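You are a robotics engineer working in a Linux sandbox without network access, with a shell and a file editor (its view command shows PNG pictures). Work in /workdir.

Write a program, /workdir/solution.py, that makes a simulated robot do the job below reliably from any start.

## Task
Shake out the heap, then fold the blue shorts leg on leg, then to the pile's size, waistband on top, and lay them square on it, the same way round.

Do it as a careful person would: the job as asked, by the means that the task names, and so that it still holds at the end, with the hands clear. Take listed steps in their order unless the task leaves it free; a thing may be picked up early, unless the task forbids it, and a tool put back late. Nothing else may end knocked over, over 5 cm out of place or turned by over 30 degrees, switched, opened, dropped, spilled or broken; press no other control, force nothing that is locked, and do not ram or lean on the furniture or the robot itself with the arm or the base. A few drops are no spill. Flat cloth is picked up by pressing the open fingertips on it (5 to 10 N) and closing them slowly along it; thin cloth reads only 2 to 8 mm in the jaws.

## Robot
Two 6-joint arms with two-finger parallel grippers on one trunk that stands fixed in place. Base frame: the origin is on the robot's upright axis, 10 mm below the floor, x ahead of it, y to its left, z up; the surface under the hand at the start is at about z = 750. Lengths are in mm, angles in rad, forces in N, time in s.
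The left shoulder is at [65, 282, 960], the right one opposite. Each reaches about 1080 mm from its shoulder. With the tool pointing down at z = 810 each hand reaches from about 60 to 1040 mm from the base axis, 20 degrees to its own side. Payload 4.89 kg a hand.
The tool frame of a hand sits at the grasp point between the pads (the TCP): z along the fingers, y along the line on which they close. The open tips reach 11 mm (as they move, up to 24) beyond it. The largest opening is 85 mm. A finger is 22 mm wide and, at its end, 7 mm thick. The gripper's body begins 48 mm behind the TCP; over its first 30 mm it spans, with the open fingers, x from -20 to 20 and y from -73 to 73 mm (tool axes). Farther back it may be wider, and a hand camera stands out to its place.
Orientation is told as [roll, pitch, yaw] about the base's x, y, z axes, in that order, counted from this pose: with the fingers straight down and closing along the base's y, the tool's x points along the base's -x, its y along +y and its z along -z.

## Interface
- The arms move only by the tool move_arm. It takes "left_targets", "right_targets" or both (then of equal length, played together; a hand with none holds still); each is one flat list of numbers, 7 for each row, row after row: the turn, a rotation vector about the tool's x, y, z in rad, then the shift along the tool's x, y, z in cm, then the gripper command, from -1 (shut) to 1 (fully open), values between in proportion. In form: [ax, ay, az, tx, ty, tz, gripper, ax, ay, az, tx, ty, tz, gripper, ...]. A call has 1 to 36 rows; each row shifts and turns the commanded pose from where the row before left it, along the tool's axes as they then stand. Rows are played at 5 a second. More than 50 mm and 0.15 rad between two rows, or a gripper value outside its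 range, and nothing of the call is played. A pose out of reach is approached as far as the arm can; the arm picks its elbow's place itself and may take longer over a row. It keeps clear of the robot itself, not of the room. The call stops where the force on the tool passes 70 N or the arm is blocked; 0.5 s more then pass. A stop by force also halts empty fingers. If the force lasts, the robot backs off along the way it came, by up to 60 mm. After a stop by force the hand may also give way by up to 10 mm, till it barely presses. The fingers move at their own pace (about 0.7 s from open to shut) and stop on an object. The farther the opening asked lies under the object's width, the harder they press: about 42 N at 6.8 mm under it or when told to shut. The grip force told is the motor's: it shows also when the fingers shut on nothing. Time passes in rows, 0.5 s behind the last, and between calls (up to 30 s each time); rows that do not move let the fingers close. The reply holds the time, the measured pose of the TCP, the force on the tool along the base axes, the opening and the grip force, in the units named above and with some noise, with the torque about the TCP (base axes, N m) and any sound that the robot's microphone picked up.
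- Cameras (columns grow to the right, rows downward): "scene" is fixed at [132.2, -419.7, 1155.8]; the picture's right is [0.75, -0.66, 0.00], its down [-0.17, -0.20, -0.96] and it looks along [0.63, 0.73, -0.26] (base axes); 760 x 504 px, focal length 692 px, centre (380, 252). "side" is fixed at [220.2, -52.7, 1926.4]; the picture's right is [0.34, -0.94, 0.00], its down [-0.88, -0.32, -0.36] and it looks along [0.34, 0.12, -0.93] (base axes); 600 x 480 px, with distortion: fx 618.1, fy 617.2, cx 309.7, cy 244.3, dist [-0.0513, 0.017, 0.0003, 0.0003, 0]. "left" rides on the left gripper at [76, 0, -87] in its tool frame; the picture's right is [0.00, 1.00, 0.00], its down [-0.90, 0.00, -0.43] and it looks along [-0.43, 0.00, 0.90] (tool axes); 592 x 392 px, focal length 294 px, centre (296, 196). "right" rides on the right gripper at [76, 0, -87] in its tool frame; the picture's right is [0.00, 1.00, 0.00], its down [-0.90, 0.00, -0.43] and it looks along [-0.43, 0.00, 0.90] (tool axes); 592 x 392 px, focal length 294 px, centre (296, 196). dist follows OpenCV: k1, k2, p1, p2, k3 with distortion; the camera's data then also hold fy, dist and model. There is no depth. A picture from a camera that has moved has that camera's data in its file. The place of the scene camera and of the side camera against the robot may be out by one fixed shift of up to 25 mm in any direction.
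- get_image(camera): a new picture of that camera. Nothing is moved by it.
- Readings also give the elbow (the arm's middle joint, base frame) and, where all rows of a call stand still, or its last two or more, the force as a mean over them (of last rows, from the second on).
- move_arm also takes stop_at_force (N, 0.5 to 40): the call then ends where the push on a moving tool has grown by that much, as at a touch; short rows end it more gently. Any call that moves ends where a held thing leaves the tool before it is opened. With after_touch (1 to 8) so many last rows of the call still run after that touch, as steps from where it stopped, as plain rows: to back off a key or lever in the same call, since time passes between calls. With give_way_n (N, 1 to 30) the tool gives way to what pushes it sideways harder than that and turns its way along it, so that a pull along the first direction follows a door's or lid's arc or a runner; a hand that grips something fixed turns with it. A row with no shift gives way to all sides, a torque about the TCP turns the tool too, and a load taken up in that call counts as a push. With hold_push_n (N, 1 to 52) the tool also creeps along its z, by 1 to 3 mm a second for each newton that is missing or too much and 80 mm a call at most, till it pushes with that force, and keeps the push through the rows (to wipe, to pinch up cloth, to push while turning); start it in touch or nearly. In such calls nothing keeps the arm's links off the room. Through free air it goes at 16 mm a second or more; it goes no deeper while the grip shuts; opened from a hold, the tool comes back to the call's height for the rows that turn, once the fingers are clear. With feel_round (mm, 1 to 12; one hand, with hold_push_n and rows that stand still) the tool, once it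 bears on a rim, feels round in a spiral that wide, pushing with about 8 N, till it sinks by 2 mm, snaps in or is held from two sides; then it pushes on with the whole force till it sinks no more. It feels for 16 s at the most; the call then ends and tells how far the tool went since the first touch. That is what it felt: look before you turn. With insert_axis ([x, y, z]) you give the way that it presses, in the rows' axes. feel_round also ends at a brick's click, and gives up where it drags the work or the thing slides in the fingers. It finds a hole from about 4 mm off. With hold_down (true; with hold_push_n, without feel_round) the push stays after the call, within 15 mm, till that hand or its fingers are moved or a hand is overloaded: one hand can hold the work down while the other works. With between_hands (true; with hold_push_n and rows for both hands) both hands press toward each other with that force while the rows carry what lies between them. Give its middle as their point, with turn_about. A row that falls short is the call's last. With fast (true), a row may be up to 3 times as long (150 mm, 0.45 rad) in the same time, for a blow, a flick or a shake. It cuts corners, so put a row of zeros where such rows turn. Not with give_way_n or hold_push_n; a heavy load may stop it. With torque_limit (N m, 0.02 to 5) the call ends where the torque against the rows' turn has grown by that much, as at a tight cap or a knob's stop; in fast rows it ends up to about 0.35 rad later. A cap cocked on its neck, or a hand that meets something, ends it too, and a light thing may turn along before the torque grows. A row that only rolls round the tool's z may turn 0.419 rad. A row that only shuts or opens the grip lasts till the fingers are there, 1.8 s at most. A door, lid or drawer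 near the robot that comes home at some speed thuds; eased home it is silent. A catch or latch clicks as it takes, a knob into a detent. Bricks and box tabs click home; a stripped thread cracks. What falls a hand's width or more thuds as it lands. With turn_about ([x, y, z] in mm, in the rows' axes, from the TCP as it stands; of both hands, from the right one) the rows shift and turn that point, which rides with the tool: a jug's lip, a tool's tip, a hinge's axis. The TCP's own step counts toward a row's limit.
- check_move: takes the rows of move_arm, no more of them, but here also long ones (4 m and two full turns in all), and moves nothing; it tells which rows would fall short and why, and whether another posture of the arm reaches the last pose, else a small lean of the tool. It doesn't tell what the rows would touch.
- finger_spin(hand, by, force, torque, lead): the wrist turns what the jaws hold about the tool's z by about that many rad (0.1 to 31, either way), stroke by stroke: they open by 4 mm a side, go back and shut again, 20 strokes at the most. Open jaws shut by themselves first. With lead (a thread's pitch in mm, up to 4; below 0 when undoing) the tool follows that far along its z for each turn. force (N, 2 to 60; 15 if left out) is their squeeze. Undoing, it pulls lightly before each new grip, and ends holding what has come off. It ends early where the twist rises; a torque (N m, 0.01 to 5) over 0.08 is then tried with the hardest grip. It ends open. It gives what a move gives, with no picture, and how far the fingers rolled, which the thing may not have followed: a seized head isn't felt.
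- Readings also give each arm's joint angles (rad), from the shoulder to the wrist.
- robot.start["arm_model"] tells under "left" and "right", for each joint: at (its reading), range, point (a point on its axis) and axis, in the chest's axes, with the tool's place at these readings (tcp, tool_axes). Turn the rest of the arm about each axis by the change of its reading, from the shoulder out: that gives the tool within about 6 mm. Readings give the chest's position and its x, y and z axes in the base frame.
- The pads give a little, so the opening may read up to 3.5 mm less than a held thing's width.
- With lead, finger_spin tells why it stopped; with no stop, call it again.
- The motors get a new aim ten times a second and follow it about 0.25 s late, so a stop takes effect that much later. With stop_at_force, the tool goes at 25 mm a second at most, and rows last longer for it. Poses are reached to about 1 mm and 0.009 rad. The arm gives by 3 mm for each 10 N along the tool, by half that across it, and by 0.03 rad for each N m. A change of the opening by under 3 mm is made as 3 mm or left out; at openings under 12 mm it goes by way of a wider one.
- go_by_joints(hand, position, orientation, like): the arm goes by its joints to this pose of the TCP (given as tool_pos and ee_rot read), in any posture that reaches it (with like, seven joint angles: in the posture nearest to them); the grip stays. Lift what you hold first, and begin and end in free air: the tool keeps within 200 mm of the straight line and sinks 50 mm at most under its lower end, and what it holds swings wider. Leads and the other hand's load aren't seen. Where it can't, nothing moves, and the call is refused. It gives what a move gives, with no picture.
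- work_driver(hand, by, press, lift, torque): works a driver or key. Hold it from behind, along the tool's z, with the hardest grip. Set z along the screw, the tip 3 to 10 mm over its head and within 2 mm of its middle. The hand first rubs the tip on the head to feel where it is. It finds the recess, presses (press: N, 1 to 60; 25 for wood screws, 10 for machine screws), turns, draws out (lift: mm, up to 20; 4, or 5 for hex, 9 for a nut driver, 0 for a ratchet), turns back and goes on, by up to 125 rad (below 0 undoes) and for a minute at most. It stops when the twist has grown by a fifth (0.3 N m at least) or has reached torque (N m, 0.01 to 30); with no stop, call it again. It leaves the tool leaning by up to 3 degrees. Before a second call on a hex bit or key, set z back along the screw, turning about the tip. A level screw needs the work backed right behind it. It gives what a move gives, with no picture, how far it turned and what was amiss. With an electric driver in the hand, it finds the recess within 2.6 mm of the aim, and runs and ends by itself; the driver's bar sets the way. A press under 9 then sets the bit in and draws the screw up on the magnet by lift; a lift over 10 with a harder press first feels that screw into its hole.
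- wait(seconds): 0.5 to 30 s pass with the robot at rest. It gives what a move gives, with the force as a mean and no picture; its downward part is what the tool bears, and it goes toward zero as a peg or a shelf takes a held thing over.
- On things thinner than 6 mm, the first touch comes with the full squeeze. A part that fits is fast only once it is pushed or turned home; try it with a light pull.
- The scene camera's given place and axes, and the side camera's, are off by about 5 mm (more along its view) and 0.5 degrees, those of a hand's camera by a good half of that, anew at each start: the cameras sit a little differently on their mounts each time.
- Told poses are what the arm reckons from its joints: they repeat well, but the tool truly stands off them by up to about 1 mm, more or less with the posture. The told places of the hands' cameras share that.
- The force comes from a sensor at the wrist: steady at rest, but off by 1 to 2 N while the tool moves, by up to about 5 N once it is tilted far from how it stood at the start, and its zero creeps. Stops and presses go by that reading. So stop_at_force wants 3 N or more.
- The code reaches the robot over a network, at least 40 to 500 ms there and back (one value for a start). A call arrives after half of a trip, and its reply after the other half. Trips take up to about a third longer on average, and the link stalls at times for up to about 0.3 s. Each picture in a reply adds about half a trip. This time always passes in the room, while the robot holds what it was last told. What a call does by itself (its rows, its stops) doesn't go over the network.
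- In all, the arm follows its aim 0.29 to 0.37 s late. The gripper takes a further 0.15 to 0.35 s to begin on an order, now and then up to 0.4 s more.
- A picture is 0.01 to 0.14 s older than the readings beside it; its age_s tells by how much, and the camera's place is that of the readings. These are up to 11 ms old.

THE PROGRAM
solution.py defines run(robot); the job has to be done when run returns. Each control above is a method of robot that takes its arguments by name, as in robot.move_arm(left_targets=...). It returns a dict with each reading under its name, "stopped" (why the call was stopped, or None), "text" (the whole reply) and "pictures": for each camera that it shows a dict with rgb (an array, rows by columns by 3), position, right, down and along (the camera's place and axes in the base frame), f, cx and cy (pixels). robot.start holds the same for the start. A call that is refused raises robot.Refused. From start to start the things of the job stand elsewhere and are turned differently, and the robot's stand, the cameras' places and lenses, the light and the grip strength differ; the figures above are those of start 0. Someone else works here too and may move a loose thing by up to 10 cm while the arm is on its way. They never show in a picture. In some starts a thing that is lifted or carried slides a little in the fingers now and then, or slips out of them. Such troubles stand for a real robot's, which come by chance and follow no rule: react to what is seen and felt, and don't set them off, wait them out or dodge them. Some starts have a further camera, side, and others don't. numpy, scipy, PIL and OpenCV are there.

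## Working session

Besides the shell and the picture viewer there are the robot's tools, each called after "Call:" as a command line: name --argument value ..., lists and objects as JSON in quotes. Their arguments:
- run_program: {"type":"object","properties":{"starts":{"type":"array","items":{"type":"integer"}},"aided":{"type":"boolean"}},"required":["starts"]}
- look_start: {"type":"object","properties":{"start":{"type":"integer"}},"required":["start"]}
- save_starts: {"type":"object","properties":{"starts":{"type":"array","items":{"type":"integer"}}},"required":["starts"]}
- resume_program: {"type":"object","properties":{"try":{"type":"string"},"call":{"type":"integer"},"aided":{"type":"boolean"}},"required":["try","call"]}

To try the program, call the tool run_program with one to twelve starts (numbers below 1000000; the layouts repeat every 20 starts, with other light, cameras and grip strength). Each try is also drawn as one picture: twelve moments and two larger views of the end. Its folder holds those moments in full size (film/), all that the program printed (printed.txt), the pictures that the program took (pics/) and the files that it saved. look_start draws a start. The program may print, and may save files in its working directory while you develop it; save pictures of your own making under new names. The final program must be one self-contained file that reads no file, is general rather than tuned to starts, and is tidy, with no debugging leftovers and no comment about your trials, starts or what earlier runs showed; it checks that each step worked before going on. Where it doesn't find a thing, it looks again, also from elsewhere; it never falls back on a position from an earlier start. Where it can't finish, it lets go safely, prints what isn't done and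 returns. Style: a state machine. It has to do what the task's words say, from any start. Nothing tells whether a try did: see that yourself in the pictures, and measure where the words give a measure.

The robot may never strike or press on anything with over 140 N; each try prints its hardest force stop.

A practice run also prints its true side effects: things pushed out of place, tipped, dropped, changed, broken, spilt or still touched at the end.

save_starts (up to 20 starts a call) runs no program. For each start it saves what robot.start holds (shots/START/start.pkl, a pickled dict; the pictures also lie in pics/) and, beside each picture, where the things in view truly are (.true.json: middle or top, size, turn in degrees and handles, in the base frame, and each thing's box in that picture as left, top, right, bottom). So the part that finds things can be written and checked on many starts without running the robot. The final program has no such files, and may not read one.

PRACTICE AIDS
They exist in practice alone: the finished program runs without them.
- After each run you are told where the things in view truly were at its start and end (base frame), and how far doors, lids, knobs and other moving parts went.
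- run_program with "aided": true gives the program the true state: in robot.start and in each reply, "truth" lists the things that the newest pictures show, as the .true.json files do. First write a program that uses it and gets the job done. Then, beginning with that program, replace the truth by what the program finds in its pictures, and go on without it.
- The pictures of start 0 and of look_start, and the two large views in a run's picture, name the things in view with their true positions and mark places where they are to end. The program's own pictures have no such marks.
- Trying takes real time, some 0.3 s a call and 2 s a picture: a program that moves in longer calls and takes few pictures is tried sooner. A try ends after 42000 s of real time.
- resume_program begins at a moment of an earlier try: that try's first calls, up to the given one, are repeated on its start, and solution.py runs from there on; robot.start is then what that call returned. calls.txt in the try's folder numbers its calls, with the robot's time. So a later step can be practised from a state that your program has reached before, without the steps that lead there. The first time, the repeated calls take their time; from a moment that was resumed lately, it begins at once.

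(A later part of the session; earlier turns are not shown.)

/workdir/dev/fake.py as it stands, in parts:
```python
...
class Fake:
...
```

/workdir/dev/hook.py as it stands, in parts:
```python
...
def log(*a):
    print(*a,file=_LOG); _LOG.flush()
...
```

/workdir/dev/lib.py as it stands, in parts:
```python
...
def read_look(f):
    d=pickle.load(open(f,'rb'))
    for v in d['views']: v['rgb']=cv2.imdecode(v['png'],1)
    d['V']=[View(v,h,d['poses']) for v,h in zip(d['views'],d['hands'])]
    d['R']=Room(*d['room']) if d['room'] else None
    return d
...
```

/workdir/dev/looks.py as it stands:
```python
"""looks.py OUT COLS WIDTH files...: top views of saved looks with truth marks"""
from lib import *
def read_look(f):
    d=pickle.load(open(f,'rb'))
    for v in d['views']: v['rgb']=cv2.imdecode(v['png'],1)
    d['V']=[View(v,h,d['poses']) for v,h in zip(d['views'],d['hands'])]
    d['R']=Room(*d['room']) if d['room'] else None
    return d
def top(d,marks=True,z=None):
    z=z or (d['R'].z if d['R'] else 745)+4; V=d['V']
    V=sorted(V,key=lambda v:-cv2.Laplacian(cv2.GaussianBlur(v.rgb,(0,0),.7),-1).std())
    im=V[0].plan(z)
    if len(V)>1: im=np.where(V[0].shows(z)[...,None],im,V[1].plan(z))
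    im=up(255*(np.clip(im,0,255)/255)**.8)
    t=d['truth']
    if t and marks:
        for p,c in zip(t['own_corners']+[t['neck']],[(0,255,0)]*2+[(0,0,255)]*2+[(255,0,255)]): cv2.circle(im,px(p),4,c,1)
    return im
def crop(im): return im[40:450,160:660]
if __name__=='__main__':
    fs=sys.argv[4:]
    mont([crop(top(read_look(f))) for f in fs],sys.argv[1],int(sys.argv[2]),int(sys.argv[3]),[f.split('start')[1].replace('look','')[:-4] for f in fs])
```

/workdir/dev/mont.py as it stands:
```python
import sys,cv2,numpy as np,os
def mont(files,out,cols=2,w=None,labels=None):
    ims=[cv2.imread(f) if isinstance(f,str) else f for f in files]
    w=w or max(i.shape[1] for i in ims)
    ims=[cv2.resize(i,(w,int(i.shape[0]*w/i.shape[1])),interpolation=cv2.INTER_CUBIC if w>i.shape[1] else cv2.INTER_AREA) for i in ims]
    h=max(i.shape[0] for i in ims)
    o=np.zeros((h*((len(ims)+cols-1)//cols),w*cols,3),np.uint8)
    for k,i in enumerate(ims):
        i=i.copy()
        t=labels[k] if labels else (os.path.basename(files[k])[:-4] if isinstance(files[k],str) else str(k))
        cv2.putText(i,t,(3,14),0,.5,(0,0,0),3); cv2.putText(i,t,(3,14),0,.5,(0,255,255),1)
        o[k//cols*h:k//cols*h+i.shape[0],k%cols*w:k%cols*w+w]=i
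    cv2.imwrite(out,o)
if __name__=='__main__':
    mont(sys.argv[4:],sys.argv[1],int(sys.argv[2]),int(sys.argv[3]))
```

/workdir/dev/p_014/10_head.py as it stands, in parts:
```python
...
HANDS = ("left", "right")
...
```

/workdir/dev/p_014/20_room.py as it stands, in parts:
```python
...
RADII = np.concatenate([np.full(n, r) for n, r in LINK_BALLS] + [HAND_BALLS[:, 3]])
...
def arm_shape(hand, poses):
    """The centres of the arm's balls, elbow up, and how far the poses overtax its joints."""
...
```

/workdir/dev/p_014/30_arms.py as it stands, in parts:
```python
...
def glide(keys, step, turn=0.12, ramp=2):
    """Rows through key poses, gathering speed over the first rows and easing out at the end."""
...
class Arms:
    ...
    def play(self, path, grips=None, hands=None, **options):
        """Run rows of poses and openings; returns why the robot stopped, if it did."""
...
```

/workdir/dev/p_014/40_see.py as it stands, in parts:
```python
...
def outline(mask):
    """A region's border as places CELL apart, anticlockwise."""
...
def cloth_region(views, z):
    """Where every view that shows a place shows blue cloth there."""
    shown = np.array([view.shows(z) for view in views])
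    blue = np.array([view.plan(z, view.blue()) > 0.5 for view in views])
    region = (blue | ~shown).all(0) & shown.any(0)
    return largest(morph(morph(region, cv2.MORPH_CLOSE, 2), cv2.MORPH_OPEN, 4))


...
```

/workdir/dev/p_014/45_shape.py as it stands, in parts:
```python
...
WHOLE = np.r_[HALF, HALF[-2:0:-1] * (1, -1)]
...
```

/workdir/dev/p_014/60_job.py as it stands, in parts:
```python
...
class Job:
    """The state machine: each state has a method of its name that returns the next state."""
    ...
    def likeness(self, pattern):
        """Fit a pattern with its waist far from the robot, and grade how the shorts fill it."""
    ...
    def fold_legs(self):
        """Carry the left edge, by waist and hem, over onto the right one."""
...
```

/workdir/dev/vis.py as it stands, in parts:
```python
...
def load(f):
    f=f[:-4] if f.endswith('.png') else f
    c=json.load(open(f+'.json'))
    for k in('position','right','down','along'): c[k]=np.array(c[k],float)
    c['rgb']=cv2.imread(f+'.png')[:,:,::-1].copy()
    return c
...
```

View /workdir/v/a.png

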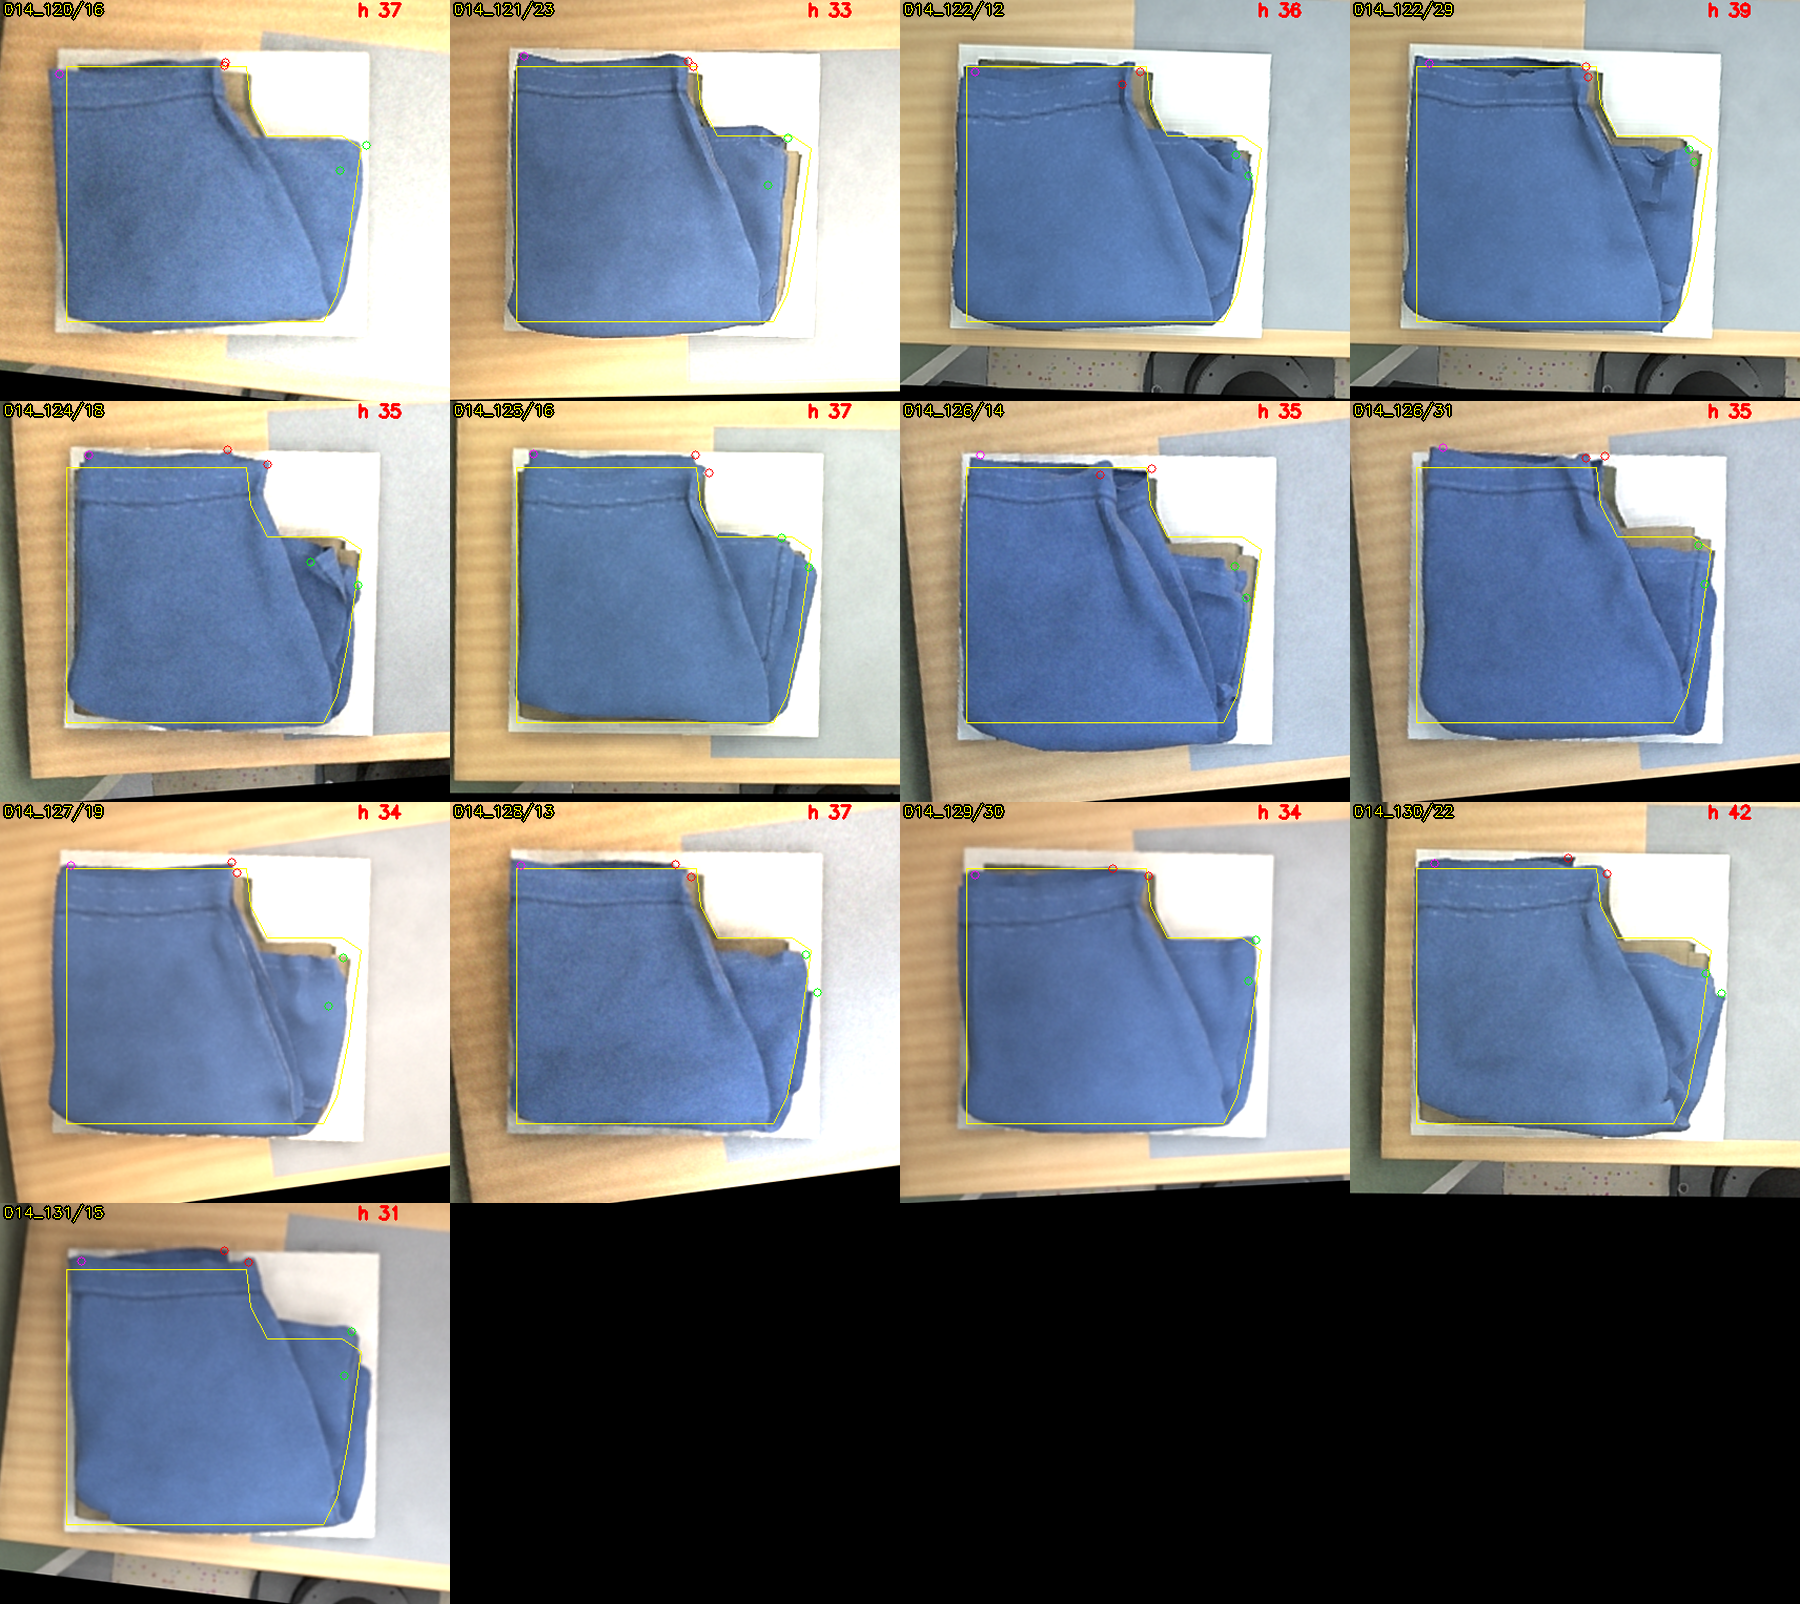

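```bash
cd /workdir/dev; R=../runs/014_start; python3 -c "
import pickle;print(pickle.load(open('${R}126/look14.pkl','rb'))['truth'])"; python3 flats.py ../v/a.png 8 240 ${R}121/look{09,10,11,12,17,18,19,20}.pkl ${R}123/look{09,10,11,12}.pkl ${R}126/look{09,11,26,28}.pkl ${R}129/look{14,15,16,17,18,24,25,26}.pkl ${R}130/look{17,19}.pkl ${R}131/look{10,12}.pkl ${R}124/look{13,15}.pkl ${R}120/look{11,13}.pkl; python3 looks.py ../v/b.png 5 380 ${R}120/look{05,07}.pkl ${R}121/look05.pkl ${R}122/look20.pkl ${R}123/look{05,18}.pkl ${R}124/look08.pkl ${R}126/look{19,21}.pkl ${R}127/look07.pkl ${R}128/look{19,21,23}.pkl ${R}130/look{06,13}.pkl ${R}131/look21.pkl
```

```text
{'name': 'blue shorts', 'centre': [442.0, 429.0, 798.0], 'corners': [[365.0, 569.0, 799.0], [307.0, 299.0, 801.0], [477.0, 262.0, 796.0], [628.0, 529.0, 795.0]], 'top_z': 822.0, 'own_corners': [[444.0, 267.0, 787.0], [479.0, 275.0, 797.0], [591.0, 349.0, 800.0], [591.0, 403.0, 795.0]], 'lies_open': 0.32, 'neck': [627.0, 525.0, 805.0]}
```

View /workdir/v/a.png

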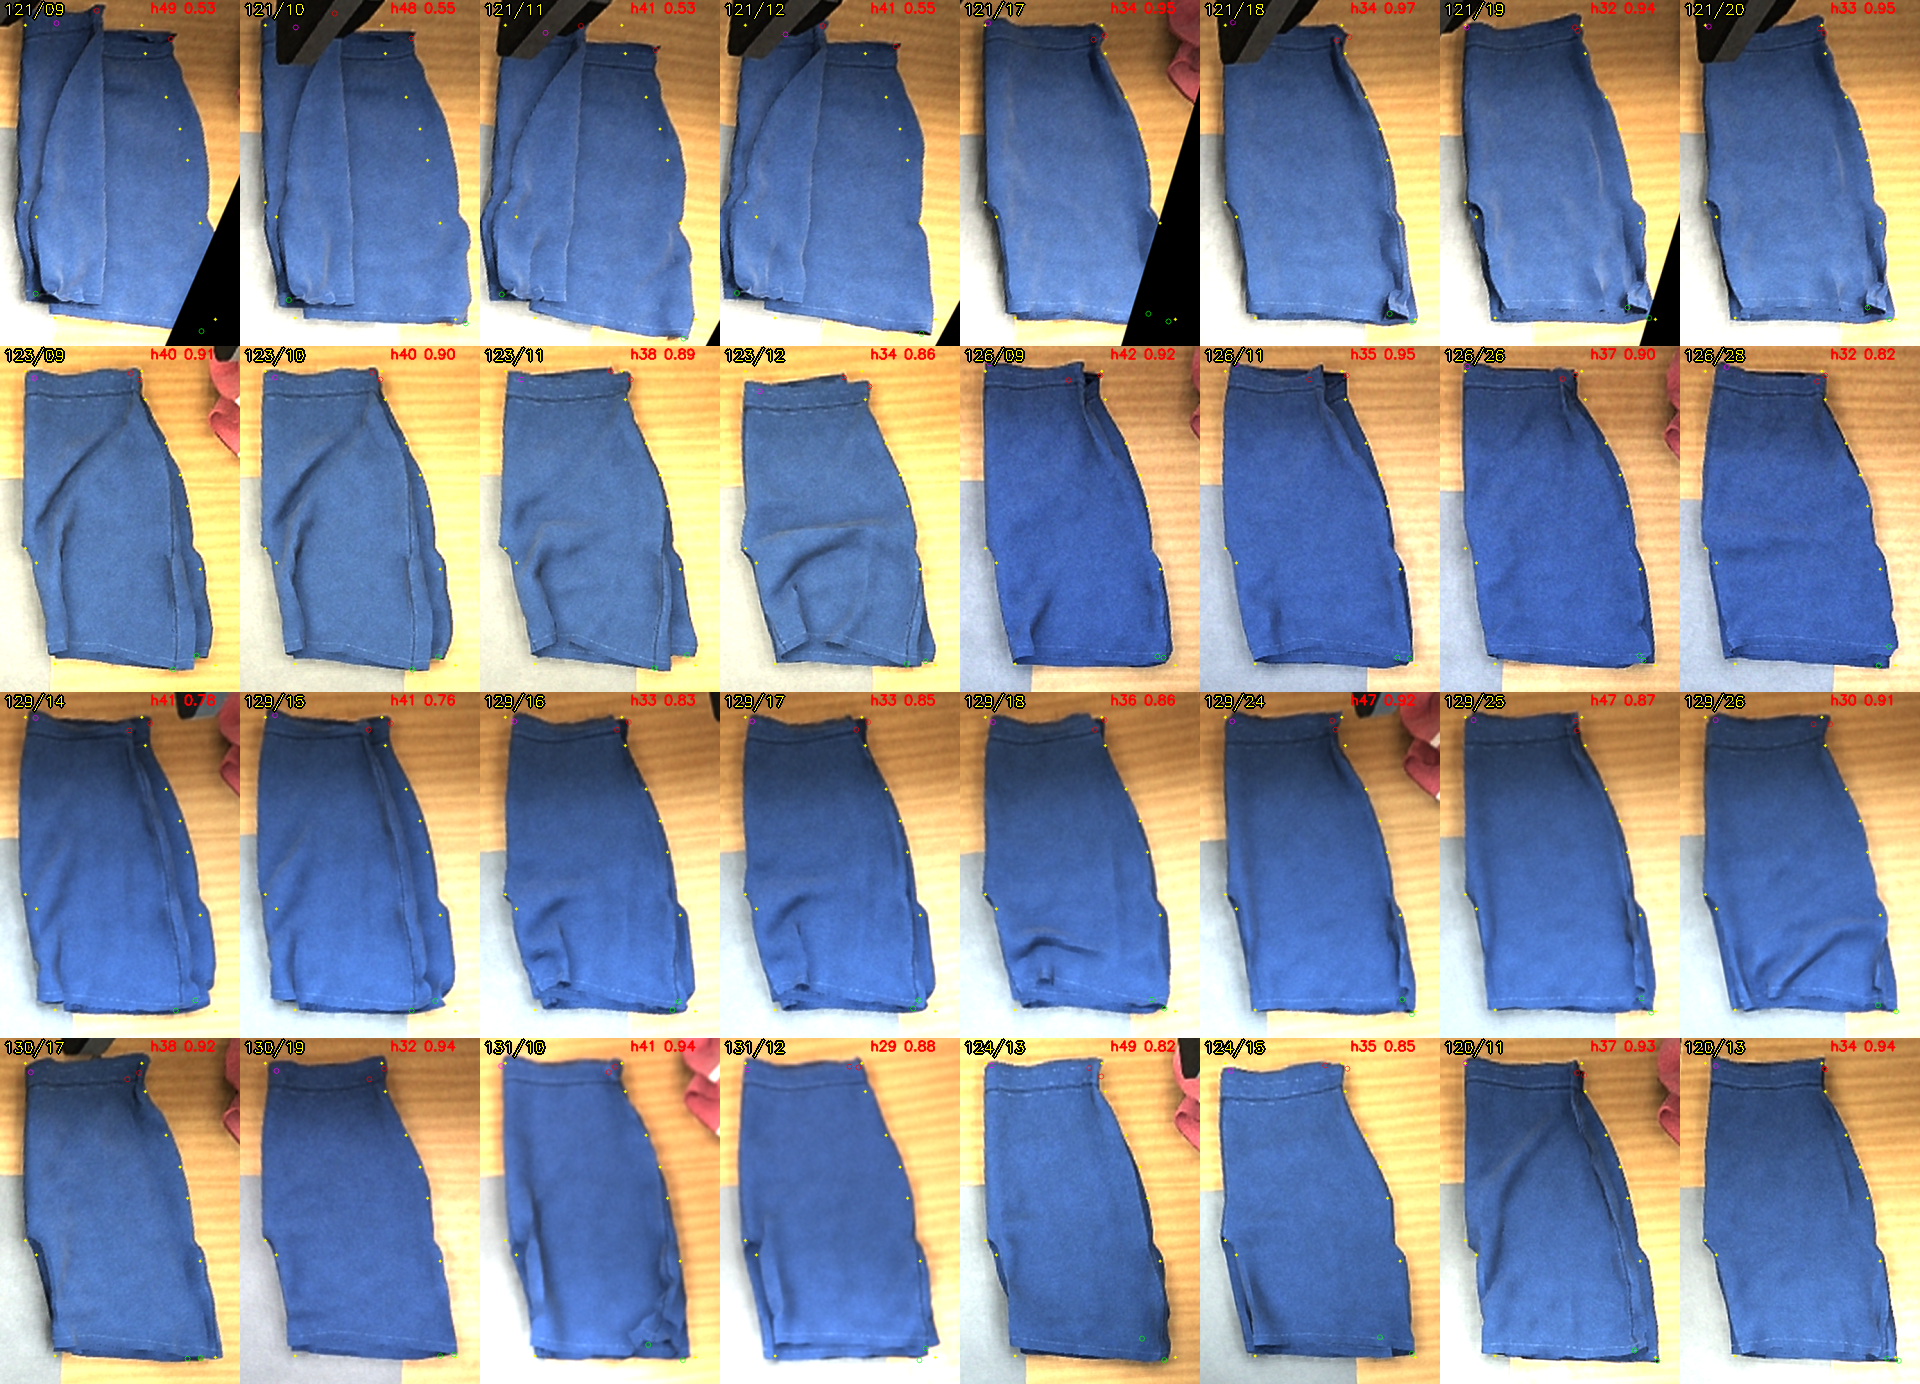

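View /workdir/v/b.png

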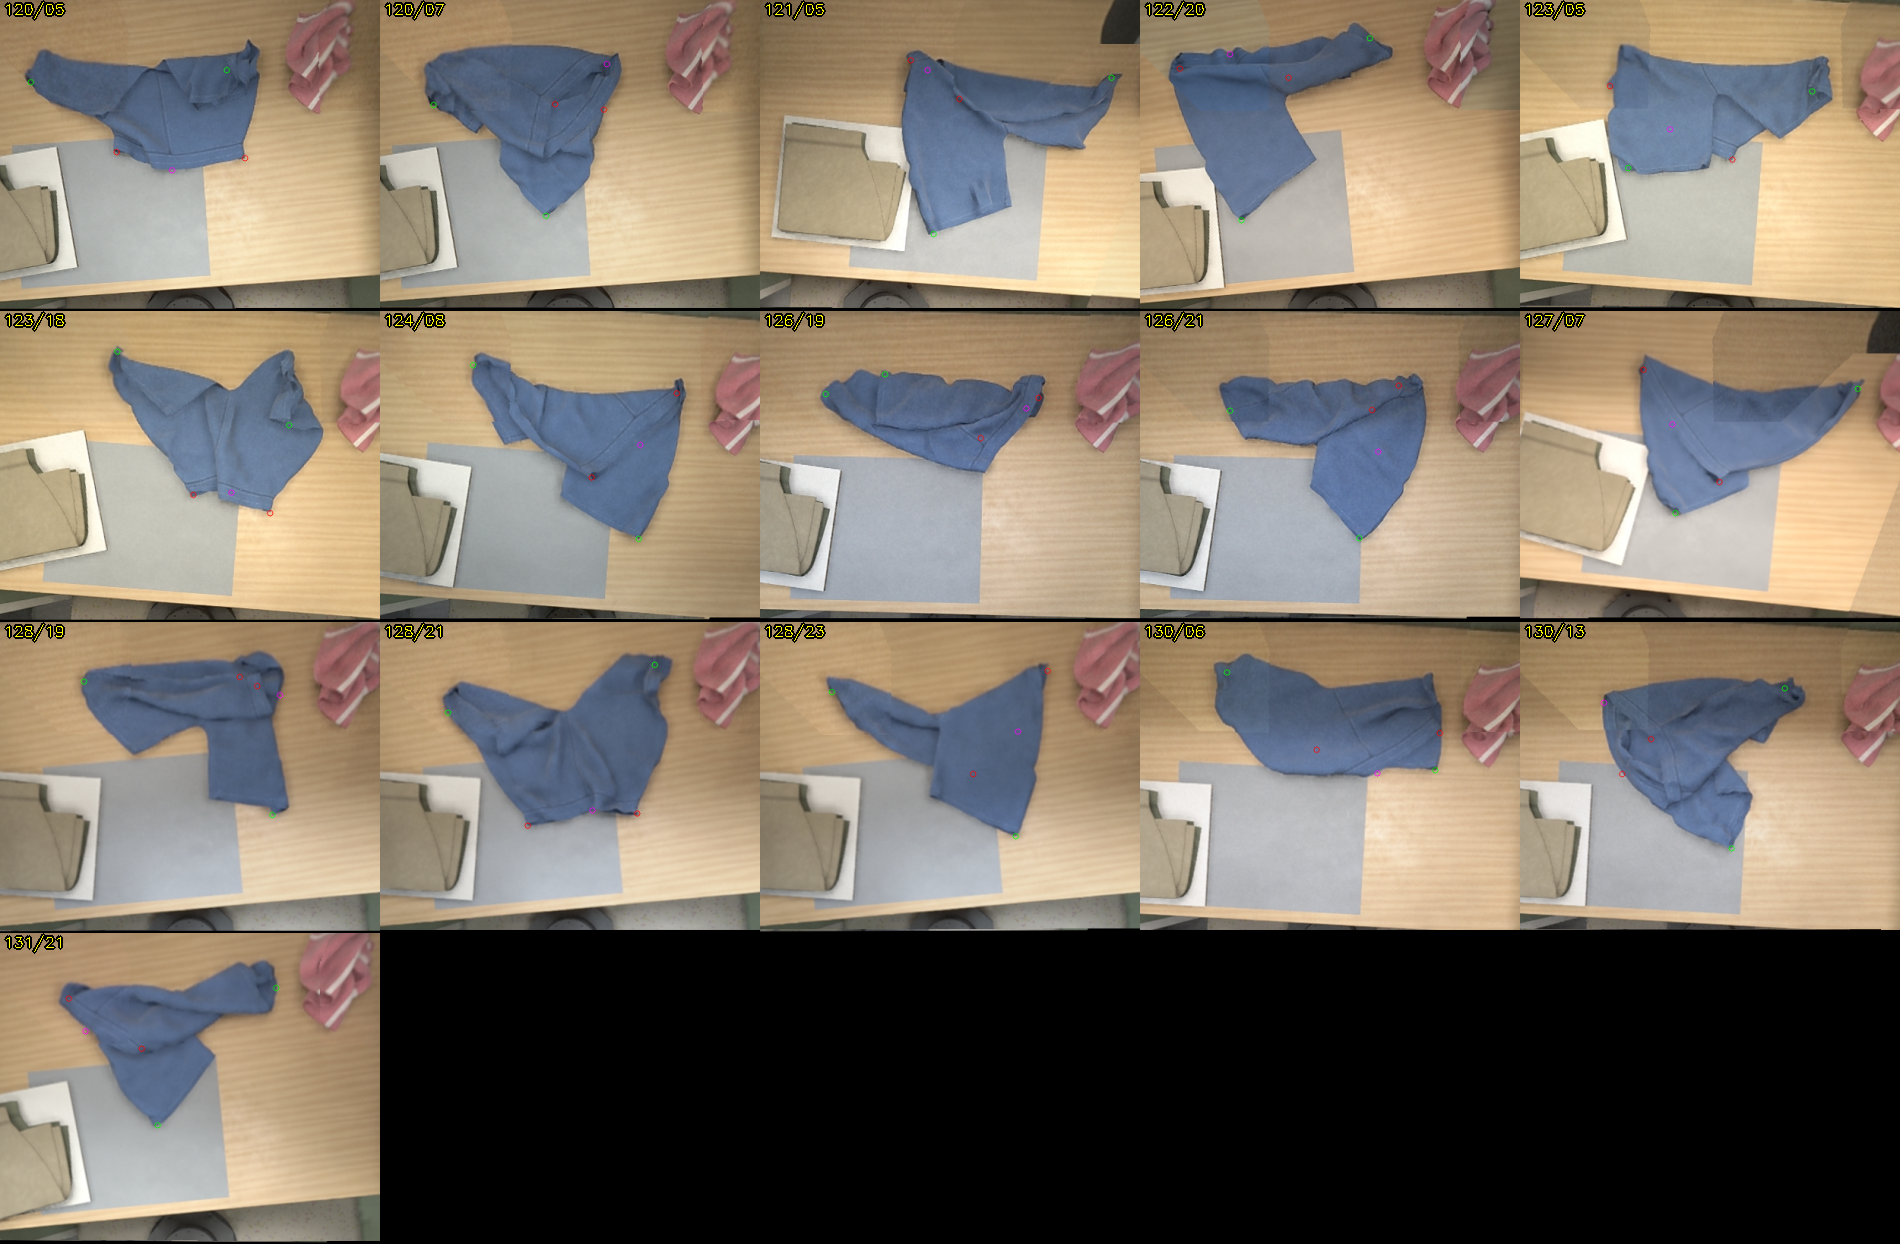

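```bash
cd /workdir; awk '/STATE FOLD_LEGS/{c++} c==1&&/STATE FOLD_LEGS/,/LOOK 9/' runs/014_start121/log.txt | cut -c1-260; echo; awk '/LOOK 10 /,/LOOK 12 /' runs/014_start123/log.txt | grep -v "^   " | cut -c1-330
```

```text
STATE FOLD_LEGS 38
#87 t246.4 w3061 n10 {'fast': True}  | l [436, -7, 866] F[0.1, -0.1, 0.4] o50.4 | r [809, -127, 865] F[-1.1, 0.3, -0.3] o50.4
#88 t248.6 w3074 n6   | l [436, -7, 776] F[0.0, -0.2, -0.2] o50.4 | r [809, -127, 775] F[-0.5, 0.4, 0.6] o50.4
      T [[345, -547, 760], [410, 12, 763], [830, -120, 765], [809, -492, 765], [822, -310, 760]] 0.91 780.0
#89 t257.5 w3256 n6 {'hold_push_n': 8.0}  | l [438, -7, 772] F[0.1, -1.1, 8.6] o6.0 | r [810, -128, 773] F[-0.9, -1.7, 7.2] o6.9
      T [[353, -549, 758], [423, 10, 766], [841, -117, 762], [816, -478, 764], [827, -293, 759]] 0.91 783.0
#90 t261.8 w3342 n18   | l [409, -328, 936] F[1.1, -0.2, -1.2] o3.6 | r [792, -333, 878] F[-1.2, 0.8, -0.9] o4.8 left hand out of reach, approached as far as the arm can: row 11 (row 11: the arm would meet the other arm; short by 4.0
      T [[354, -548, 758], [393, -318, 925], [824, -325, 871], [816, -477, 764], [832, -296, 754]] 0.54 940.0
#91 t264.5 w3379 n1   | l [409, -328, 936] F[-0.1, -0.1, -0.2] o29.7 | r [792, -334, 879] F[-0.4, 0.5, 0.0] o30.0
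      T [[354, -548, 758], [401, -282, 769], [855, -357, 767], [816, -477, 764], [832, -295, 753]] 0.56 795.0
#92 t266.2 w3381 n6   | l [406, -362, 949] F[0.1, 0.3, -0.9] o29.7 | r [789, -368, 906] F[-0.3, 1.2, -0.5] o30.0 left hand out of reach, approached as far as the arm can: row 3 (row 3: the arm would meet the other arm; short by 14.0 
STATE INSPECT 38
#93 t269.6 w3384 n11 {'fast': True}  | l [419, 171, 1377] F[-0.2, -0.4, -0.8] o85.2 | r [419, -172, 1378] F[0.7, -0.4, -0.5] o85.2
LOOK 9 call 95

LOOK 10 call 103
FIT 0.90 a0.97 g-6,25 [577.51 555.51] 0.028749670054665888
STATE SMOOTH 38
#104 t255.0 w3315 n12 {'fast': True}  | l [717, -38, 838] F[-0.4, 0.1, 0.4] o2.4 | r [778, -136, 837] F[-1.6, -0.9, 0.7] o2.0
#105 t256.9 w3329 n6   | l [717, -38, 767] F[-0.4, 0.1, -0.1] o2.4 | r [778, -135, 767] F[-0.2, -0.1, 1.2] o2.0
#106 t258.5 w3360 n4 {'hold_push_n': 18.0, 'hold_down': True}  | l [720, -38, 762] F[-5.1, 1.8, 17.3] o2.4
#107 t262.1 w3442 n9 {'hold_push_n': 2}  | r [805, -210, 762] F[-4.6, 6.8, 6.4] o2.8
#108 t263.4 w3466 n3   | l [721, -38, 820] F[-0.5, -0.2, -0.1] o2.0 | r [806, -211, 829] F[-0.9, -0.3, 0.0] o2.0
#109 t266.4 w3470 n8 {'fast': True}  | l [608, -30, 838] F[-0.4, 0.1, -0.6] o2.0 | r [609, -153, 834] F[0.0, 0.2, 1.1] o2.0
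#110 t268.3 w3485 n6   | l [609, -31, 769] F[-0.3, -0.1, -0.5] o2.0 | r [609, -153, 764] F[-0.3, -0.5, 1.0] o2.0
#111 t269.9 w3517 n4 {'hold_push_n': 18.0, 'hold_down': True}  | l [609, -34, 762] F[-1.9, 4.4, 18.2] o1.6
#112 t273.0 w3587 n12 {'hold_push_n': 2}  | r [609, -279, 762] F[0.0, -0.1, 0.3] o2.0
#113 t274.4 w3609 n3   | l [608, -35, 824] F[-0.4, -0.2, -1.1] o2.0 | r [610, -278, 831] F[-0.5, 0.1, -0.1] o2.0
#114 t277.5 w3613 n8 {'fast': True}  | l [402, -184, 838] F[-0.3, 0.1, -0.4] o2.0 | r [466, -92, 838] F[-0.4, -0.3, 1.0] o2.0
#115 t279.4 w3624 n6   | l [403, -185, 768] F[-0.4, -0.1, -0.1] o2.0 | r [466, -92, 768] F[-0.6, 0.2, 1.0] o2.0
#116 t281.0 w3658 n4 {'hold_push_n': 18.0, 'hold_down': True}  | r [463, -91, 762] F[3.1, -0.8, 17.4] o2.0
#117 t283.9 w3730 n11 {'hold_push_n': 2}  | l [372, -297, 761] F[3.7, 10.1, 5.0] o3.6
#118 t285.3 w3755 n3   | l [370, -298, 830] F[-0.2, 0.4, -0.8] o2.0 | r [461, -91, 825] F[-0.2, 0.1, 0.7] o2.0
STATE INSPECT 38
#119 t288.4 w3759 n11 {'fast': True}  | l [421, 177, 1374] F[-0.5, 0.1, -0.3] o85.2 | r [422, -169, 1378] F[-0.5, -0.3, 0.1] o85.2
LOOK 11 call 121
FIT 0.89 a0.96 g-9,19 [573.58 574.82] 0.013871280900225269
CREASE 1.41
STATE SMOOTH 38
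#122 t292.7 w3765 n12 {'fast': True}  | l [710, -52, 836] F[0.1, 0.0, 0.5] o1.2 | r [768, -154, 834] F[-0.5, -0.2, 0.6] o2.0
#123 t294.7 w3777 n6   | l [710, -51, 765] F[-0.5, 0.4, 0.5] o1.2 | r [770, -153, 768] F[-0.8, 0.2, 1.2] o2.0
#124 t296.2 w3805 n4 {'hold_push_n': 18.0, 'hold_down': True}  | l [713, -52, 762] F[-4.8, 2.3, 16.9] o0.8
#125 t298.8 w3856 n9 {'hold_push_n': 2}  | r [797, -230, 762] F[-0.8, 0.0, 0.9] o2.0
#126 t300.1 w3876 n3   | l [713, -51, 823] F[-0.4, 0.6, -0.4] o1.2 | r [797, -230, 831] F[0.0, -0.1, 0.1] o2.0
#127 t303.0 w3880 n8 {'fast': True}  | l [602, -46, 838] F[-0.3, -0.2, -0.5] o1.2 | r [601, -169, 835] F[0.6, -0.4, 0.7] o2.0
#128 t305.0 w3893 n6   | l [602, -46, 768] F[-0.1, -0.1, -0.2] o1.2 | r [601, -169, 765] F[0.0, -0.3, 0.9] o2.0
#129 t306.5 w3920 n4 {'hold_push_n': 18.0, 'hold_down': True}  | l [604, -50, 762] F[-3.0, 4.5, 17.8] o0.8
#130 t309.7 w3986 n12 {'hold_push_n': 2}  | r [598, -287, 762] F[1.0, 23.0, 1.5] o4.8
#131 t311.0 w4016 n3   | l [602, -54, 820] F[-1.1, -7.4, -0.5] o1.2 | r [598, -291, 831] F[1.3, 7.8, -0.2] o2.0
#132 t313.0 w4053 n8 {'fast': True} STOP stopped in row 4 (right hand): the held thing left the tool; the comma | l [509, -98, 823] F[-0.9, 0.2, -0.3] o1.2 | r [563, -229, 834] F[-0.2, -0.4, 1.2] o0.8
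TROUBLE stopped in row 4 (right hand): the held thing left the tool; the commanded pose is now the measured one @ ['smooth', 'stroke', 'slide', 'set_down', 'travel']
STATE RECOVER 38
STATE INSPECT 38
#133 t316.1 w4058 n10 {'fast': True}  | l [420, 170, 1379] F[-0.3, 0.0, 0.0] o85.2 | r [421, -170, 1379] F[0.5, -0.2, 0.3] o84.8
LOOK 12 call 135
```

```bash
cd /workdir; awk '/LOOK 14 /,/LOOK 16 /' runs/014_start129/log.txt | grep -v "^   " | cut -c1-300; ls runs/014_start129; sed -n 176,182p runs/014_start129/calls.txt | cut -c1-900
```

```text
LOOK 14 call 163
FIT 0.78 a1.01 g-18,23 [599.34 728.25] -0.025618334844236923
STATE SMOOTH 26
#164 t407.5 w4871 n11 {'fast': True}  | l [468, -285, 834] F[0.0, -0.5, 0.2] o2.8 | r [783, -266, 833] F[-0.3, 0.3, 0.4] o2.8
#165 t409.5 w4877 n6   | l [468, -285, 765] F[-0.2, -0.2, 0.6] o2.8 | r [783, -266, 764] F[0.1, 0.4, 1.1] o2.8
#166 t411.1 w4891 n4 {'hold_push_n': 8.0, 'hold_down': False}  | l [468, -285, 760] F[-1.5, 1.7, 8.0] o2.8 | r [783, -266, 761] F[-0.3, 0.2, 7.0] o2.8
#167 t414.9 w4938 n14 {'hold_push_n': 4}  | l [484, -125, 761] F[-1.0, -1.5, 5.2] o2.8 | r [799, -106, 761] F[-0.7, -2.3, 4.7] o2.8
#168 t416.3 w4949 n3   | l [484, -124, 829] F[-0.4, -0.3, -0.3] o2.8 | r [799, -106, 828] F[-0.3, 0.3, -0.8] o2.8
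STATE INSPECT 26
#169 t419.2 w4951 n10 {'fast': True}  | l [421, 168, 1380] F[-0.7, -0.2, -0.1] o85.3 | r [422, -171, 1380] F[0.3, 0.2, -0.3] o84.8
LOOK 15 call 171
FIT 0.76 a1.02 g-24,24 [595.61 568.52] -0.004916811794828835
STATE SMOOTH 26
#172 t423.7 w4955 n12 {'fast': True}  | l [754, -113, 836] F[-0.2, 0.0, 0.2] o1.5 | r [809, -214, 836] F[-0.5, 0.3, 0.3] o2.0
#173 t425.7 w4966 n6   | l [754, -113, 767] F[-0.3, -0.4, 0.5] o1.5 | r [809, -214, 766] F[-0.4, 0.9, 1.9] o1.5
#174 t427.2 w4984 n4 {'hold_push_n': 18.0, 'hold_down': True}  | l [758, -114, 762] F[-5.5, 0.5, 16.3] o1.5
#175 t431.0 w5034 n9 {'hold_push_n': 2}  | r [828, -280, 764] F[-14.4, 31.1, 11.5] o4.8
#176 t432.4 w5047 n3  STOP stopped in row 3 (left hand): the held thing left the tool; the comman | l [761, -113, 814] F[-0.1, -0.2, 0.1] o2.4 | r [832, -289, 830] F[0.0, 0.5, -0.5] o1.3
#177 t435.3 w5051 n8 {'fast': True}  | l [646, -99, 837] F[-0.2, 0.1, 0.3] o2.4 | r [640, -221, 834] F[-0.2, -0.1, -0.2] o1.3
#178 t437.3 w5058 n6   | l [647, -99, 766] F[-0.4, 0.3, 1.1] o2.4 | r [640, -221, 765] F[0.1, 0.1, 0.6] o1.3
#179 t438.9 w5070 n4 {'hold_push_n': 18.0, 'hold_down': True}  | l [647, -102, 762] F[-1.3, 4.3, 14.8] o2.4
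#180 t442.1 w5102 n12 {'hold_push_n': 2} STOP stopped in row 12 (right hand): the force on the tool passed its limit | r [633, -320, 761] F[0.6, -0.1, 1.6] o0.8 stops so far: 1, the hardest at 75 N
#181 t443.5 w5110 n3   | l [642, -125, 831] F[-1.0, 0.1, 0.3] o2.4 | r [633, -318, 831] F[-0.2, 0.2, -0.8] o1.3 stops so far: 1, the hardest at 75 N
#182 t446.6 w5112 n8 {'fast': True}  | l [429, -240, 837] F[0.0, -0.6, -0.3] o2.4 | r [499, -149, 837] F[-0.4, 0.3, 0.4] o1.3 stops so far: 1, the hardest at 75 N
#183 t448.6 w5119 n6   | l [430, -240, 767] F[-0.8, -0.5, 0.3] o2.4 | r [500, -149, 767] F[-0.1, 0.5, 1.1] o1.3 stops so far: 1, the hardest at 75 N
#184 t450.1 w5131 n4 {'hold_push_n': 18.0, 'hold_down': True}  | r [498, -149, 763] F[3.7, -0.6, 16.9] o1.3 stops so far: 1, the hardest at 75 N
#185 t453.8 w5163 n11 {'hold_push_n': 2}  | l [392, -350, 764] F[4.2, 4.8, 8.6] o2.4 stops so far: 1, the hardest at 75 N
#186 t455.2 w5174 n3   | l [391, -350, 830] F[0.2, -0.4, -0.8] o1.5 | r [495, -149, 825] F[-0.1, 0.7, -0.4] o1.3 stops so far: 1, the hardest at 75 N
STATE INSPECT 26
#187 t458.5 w5176 n12 {'fast': True}  | l [425, 173, 1374] F[0.0, 0.0, 0.2] o84.8 | r [422, -173, 1376] F[0.1, 0.2, -0.5] o85.3 stops so far: 1, the hardest at 75 N
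LOOK 16 call 189
calls.txt
film
film.png
log.txt
look01.pkl
look02.pkl
look03.pkl
look04.pkl
look05.pkl
look06.pkl
look07.pkl
look08.pkl
look09.pkl
look10.pkl
look11.pkl
look12.pkl
look13.pkl
look14.pkl
look15.pkl
look16.pkl
look17.pkl
look18.pkl
look19.pkl
look20.pkl
look21.pkl
look22.pkl
look23.pkl
look24.pkl
look25.pkl
look26.pkl
look27.pkl
look28.pkl
look29.pkl
look30.pkl
pics
printed.txt
solution.py
176 432.4 s move_arm
177 435.3 s move_arm
178 437.3 s move_arm
179 438.9 s move_arm
180 442.1 s move_arm
181 443.5 s move_arm
182 446.6 s move_arm
```

```bash
cd /workdir; cat > dev/t24.py <<'E'
import re,glob,sys,numpy as np
for f in sorted(glob.glob('/workdir/runs/%s_start*/log.txt'%sys.argv[1])):
    L=open(f).read().split('\n'); st=None; out=[]; top=None
    for i,l in enumerate(L):
        if l.startswith('STATE'): st=l.split()[1]
        if l.startswith('      T'): top=float(l.split()[-1])
        if st in('SMOOTH','PAT_DOWN','TURN_BACK_FLAPS') and re.match(r'#\d+ \S+ \S+ n3 ',l):
            prev=next(p for p in L[i-1::-1] if p.startswith('#'))
            F=[np.hypot(*eval(x)[:2]) for x in re.findall(r'F(\[.*?\])',prev)]; o=re.findall(r' o([\d.]+)',prev)
            t2=float(L[i+1].split()[-1]) if L[i+1].startswith('      T') else top
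            out.append('%s%.0f%s%s'%('p' if st[0]=='P' else 's' if len(F)==1 else 'd',max(F),'H' if 'held thing' in l else '','^%d'%(t2-top) if top and t2-top>8 else ''))
    print(f.split('runs/')[1][:-8].replace('_start','_'),*out)
E
python3 dev/t24.py "01[234]"; grep -n "out of reach" runs/01[1234]_start*/log.txt | sed 's/runs\///; s/log.txt//' | awk '{s=$0; i=index(s,"out of reach"); print $1, substr(s,i-11,10), substr(s,i+47,80)}' | head -40
```

```text
012_72
012_73
012_74 d3 s1 s0 s28H p1 p2
012_76 d2 s4 s1 s2 p2H p5H
012_78 d2 s14H s1 s25H p2 p4H
012_80 d3 s25 s1 s2 p3H p4H
012_82 d3 s18 s6 s6 p2H p5H
012_84 d3 s0 s1 s2 p5H p4H
012_87 d3 s1 s0 s25H p5H p9
012_91
012_95 d2 s21H s2 s30 p5H p2H p1 p2H p1 p0H
012_97 d3 s3 s1 s0H p4H p2
013_101
013_111 d3 s20 s0 s3^51 p2 p2 p5H
013_115 d2 s18H s1 s56^51 p3 p1H p4H
013_83 d3 s27H s1 s3 p2 p3H
013_85 d2 s20H s1 s1 p1H p3
013_86 d2 s19H s0 s0 p3H p3H
013_88 d2 s1 s0 s0 p5 p4H
013_89
013_90 d2 s15 s1 s0 p1H p2
013_92 d3 s26 s16 s1 p3 p3H
013_93 d2 s0 s0 s7 p1H p3
013_99 s0 s0 s1 s1 s0 s0 d3 s1 s1 s4^43 p2H^9 p3H
014_120 d2 s30H s23H s28H p1H p6H
014_121 d3 s4 s15 s8 s1 s13 s2 d2 s14 s5 s5 d2 p4H p3H
014_122 d2 s1 s1 s8 p2H p4H d2 s2 s0 s0H p2 p3H
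014_123 d2 s8 s0 s11 s1 s23^38
014_124 d3 s0 s20H s2 p5H p5
014_125 d4 s1 s1 s35H^37 p3 p4
014_126 s2 s1 d3 s1 s1 s2 p1H p4 s1 s1 d2 s14 s10^47 s1 p2H p5
014_127 d2 s1 s1 s0 p5H p2
014_128 d2 s2 s1 s5 p4 p5H
014_129 s18 s1 s1 d2 s34H s1 s6 d2 s22H s1 s33H d2 s1 s17H s26H s1 s1 s14H p4H p8H
014_130 d2 s1 s0 s0 p3^12 p3H
014_131 d2 s21 s1 s1 p3 p3H p4H
013_start115/:199:#111 right hand  row 7 (row 7: the arm would meet the other arm; short by 14.0
014_start121/:165:#90  left hand  row 11 (row 11: the arm would meet the other arm; short by 4.0
014_start121/:169:#92  left hand  row 3 (row 3: the arm would meet the other arm; short by 14.0 
```

```bash
cd /workdir/dev; cat > t25.py <<'E'
"""replay the plan of fold_legs for all tries; least gap between arms in my model"""
from lib import *
import fake,re,lib
for f in sorted(glob.glob('/workdir/runs/%s_start*/log.txt'%sys.argv[1])):
    L=open(f).read()
    for m in re.finditer('STATE FOLD_LEGS',L):
        n=int(re.findall(r'LOOK (\d+)',L[:m.start()])[-1]); d=read_look(f[:-7]+'look%02d.pkl'%n); R=d['R']
        J=Job(fake.Fake(0)); J.room=J.arms.room=R; A=J.arms; A.play(glide([A.pose,d['poses']],40),(85,85))
        J.region=cloth_region(d['V'],R.z+3); J.ring=outline(J.region); J.likeness(WHOLE)
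        paths=[]; pl=A.play
        A.play=lambda p,*a,**k:(paths.append(p),pl(p,*a,**k))[1]
        try: J.fold_legs()
        except Trouble as e: print(f,e); continue
        P=max(paths,key=len); b=[arm_shape(h,P[:,i])[0] for i,h in enumerate(HANDS)]
        G=np.linalg.norm(b[0][:,:,None]-b[1][:,None],axis=-1)-RADII[:,None]-RADII
        k=np.unravel_index(G.argmin(),G.shape)
        print(f.split('runs/')[1][:-8],n,'Lnear' if P[0,0,0]<P[0,1,0] else 'Lfar ','yaw',P[0,:,3].round(1),'gap %.0f'%G.min(),[int(x) for x in k],'lean',P[k[0],:,4:].ravel().round(1),'FAIL %s'%G.min((1,2)).round() if 'out of reach' in L[m.start():m.start()+1500] else '')
E
OMP_NUM_THREADS=1 python3 t25.py "01[34]"; sed -n 196,201p ../runs/013_start115/log.txt | cut -c1-250
```

```text
013_start111 13 Lnear yaw [0.1 0.1] gap 36 [17, 22, 11] lean [-0.1 -0.1  0.1 -0.2] 
013_start115 6 Lnear yaw [ 0. -0.] gap 36 [14, 20, 4] lean [-0.   0.1  0.1 -0.1] 
013_start83 6 Lnear yaw [-0.1 -0.1] gap 36 [14, 20, 4] lean [-0.   0.1  0.  -0.1] 
013_start85 16 Lnear yaw [0. 0.] gap 36 [15, 20, 5] lean [ 0.  -0.   0.1 -0.1] 
013_start86 7 Lnear yaw [-0.1 -0.1] gap 36 [13, 20, 4] lean [ 0.2  0.1  0.1 -0.1] 
013_start88 14 Lnear yaw [0.2 0.1] gap 36 [15, 22, 10] lean [-0.3 -0.1  0.1 -0.2] 
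013_start90 7 Lnear yaw [-0. -0.] gap 36 [13, 20, 4] lean [ 0.1  0.1  0.1 -0.1] 
013_start92 7 Lnear yaw [0.1 0.1] gap 36 [13, 22, 6] lean [-0.1 -0.   0.  -0.2] 
013_start93 7 Lnear yaw [-0. -0.] gap 36 [12, 20, 4] lean [ 0.1  0.1  0.  -0.1] 
013_start99 13 Lnear yaw [-0.1 -0.1] gap 36 [15, 20, 4] lean [ 0.1  0.1  0.1 -0.1] 
014_start120 10 Lnear yaw [0.1 0.1] gap 36 [12, 22, 6] lean [-0.1 -0.   0.  -0.2] 
014_start121 8 Lnear yaw [-0.1 -0.1] gap 36 [14, 20, 3] lean [-0.4 -0.1  0.1 -0.2] FAIL [171. 162. 150. 136. 120. 104.  88.  73.  60.  52.  43.  37.  39.  39.  36.  42.  55.  62.]
014_start121 16 Lnear yaw [-0.1 -0.1] gap 36 [14, 20, 3] lean [-0.4 -0.1  0.1 -0.2] 
014_start122 6 Lnear yaw [0.1 0.1] gap 36 [13, 22, 6] lean [-0.2 -0.  -0.  -0.2] 
014_start122 23 Lnear yaw [0.1 0.1] gap 36 [12, 22, 6] lean [-0.2 -0.   0.  -0.2] 
014_start123 8 Lnear yaw [-0.  -0.1] gap 36 [13, 20, 4] lean [-0.   0.1  0.  -0.1] 
014_start124 12 Lnear yaw [-0.1 -0.1] gap 36 [14, 20, 4] lean [ 0.   0.1  0.1 -0.1] 
014_start125 10 Lnear yaw [0.1 0.1] gap 36 [13, 22, 6] lean [-0.2  0.   0.  -0.2] 
014_start126 8 Lnear yaw [0.1 0.1] gap 36 [14, 20, 4] lean [ 0.   0.1  0.1 -0.1] 
014_start126 25 Lnear yaw [0.1 0.1] gap 36 [14, 20, 4] lean [-0.1  0.   0.1 -0.1] 
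014_start127 13 Lnear yaw [-0.2 -0.2] gap 36 [14, 20, 4] lean [-0.2  0.   0.1 -0.2] 
014_start128 7 Lnear yaw [0.1 0.1] gap 36 [15, 22, 10] lean [-0.2 -0.1  0.1 -0.2] 
014_start129 13 Lnear yaw [-0.1 -0.1] gap 36 [14, 20, 4] lean [-0.2 -0.   0.1 -0.1] 
014_start129 23 Lnear yaw [-0.2 -0.2] gap 36 [14, 20, 4] lean [-0.2 -0.   0.  -0.2] 
014_start130 16 Lnear yaw [-0. -0.] gap 36 [15, 20, 4] lean [ 0.   0.1  0.1 -0.1] 
014_start131 9 Lnear yaw [0.1 0.1] gap 36 [14, 22, 10] lean [-0.  -0.1  0.1 -0.1] 
#110 t267.8 w3937 n7   | l [284, 465, 916] F[0.2, -0.5, -0.4] o29.7 | r [269, 286, 918] F[-0.4, -0.6, 0.1] o30.4
      T [[393, 232, 807], [449, 245, 801], [525, 353, 803], [519, 339, 807], [524, 509, 819]] 0.3 833.0
STATE PAT_DOWN
#111 t270.9 w3941 n8 {'fast': True}  | l [335, 279, 1195] F[0.1, 0.2, -0.7] o29.7 | r [280, 437, 899] F[-0.4, -0.3, 0.3] o45.5 right hand out of reach, approached as far as the arm can: row 7 (row 7: the arm would meet the other arm; short by 14.0
#112 t272.9 w3969 n6   | r [302, 469, 829] F[-1.2, -1.5, 2.3] o45.5
      T [[393, 232, 807], [449, 245, 801], [525, 353, 803], [518, 339, 807], [524, 510, 819]] 0.3 835.0
```

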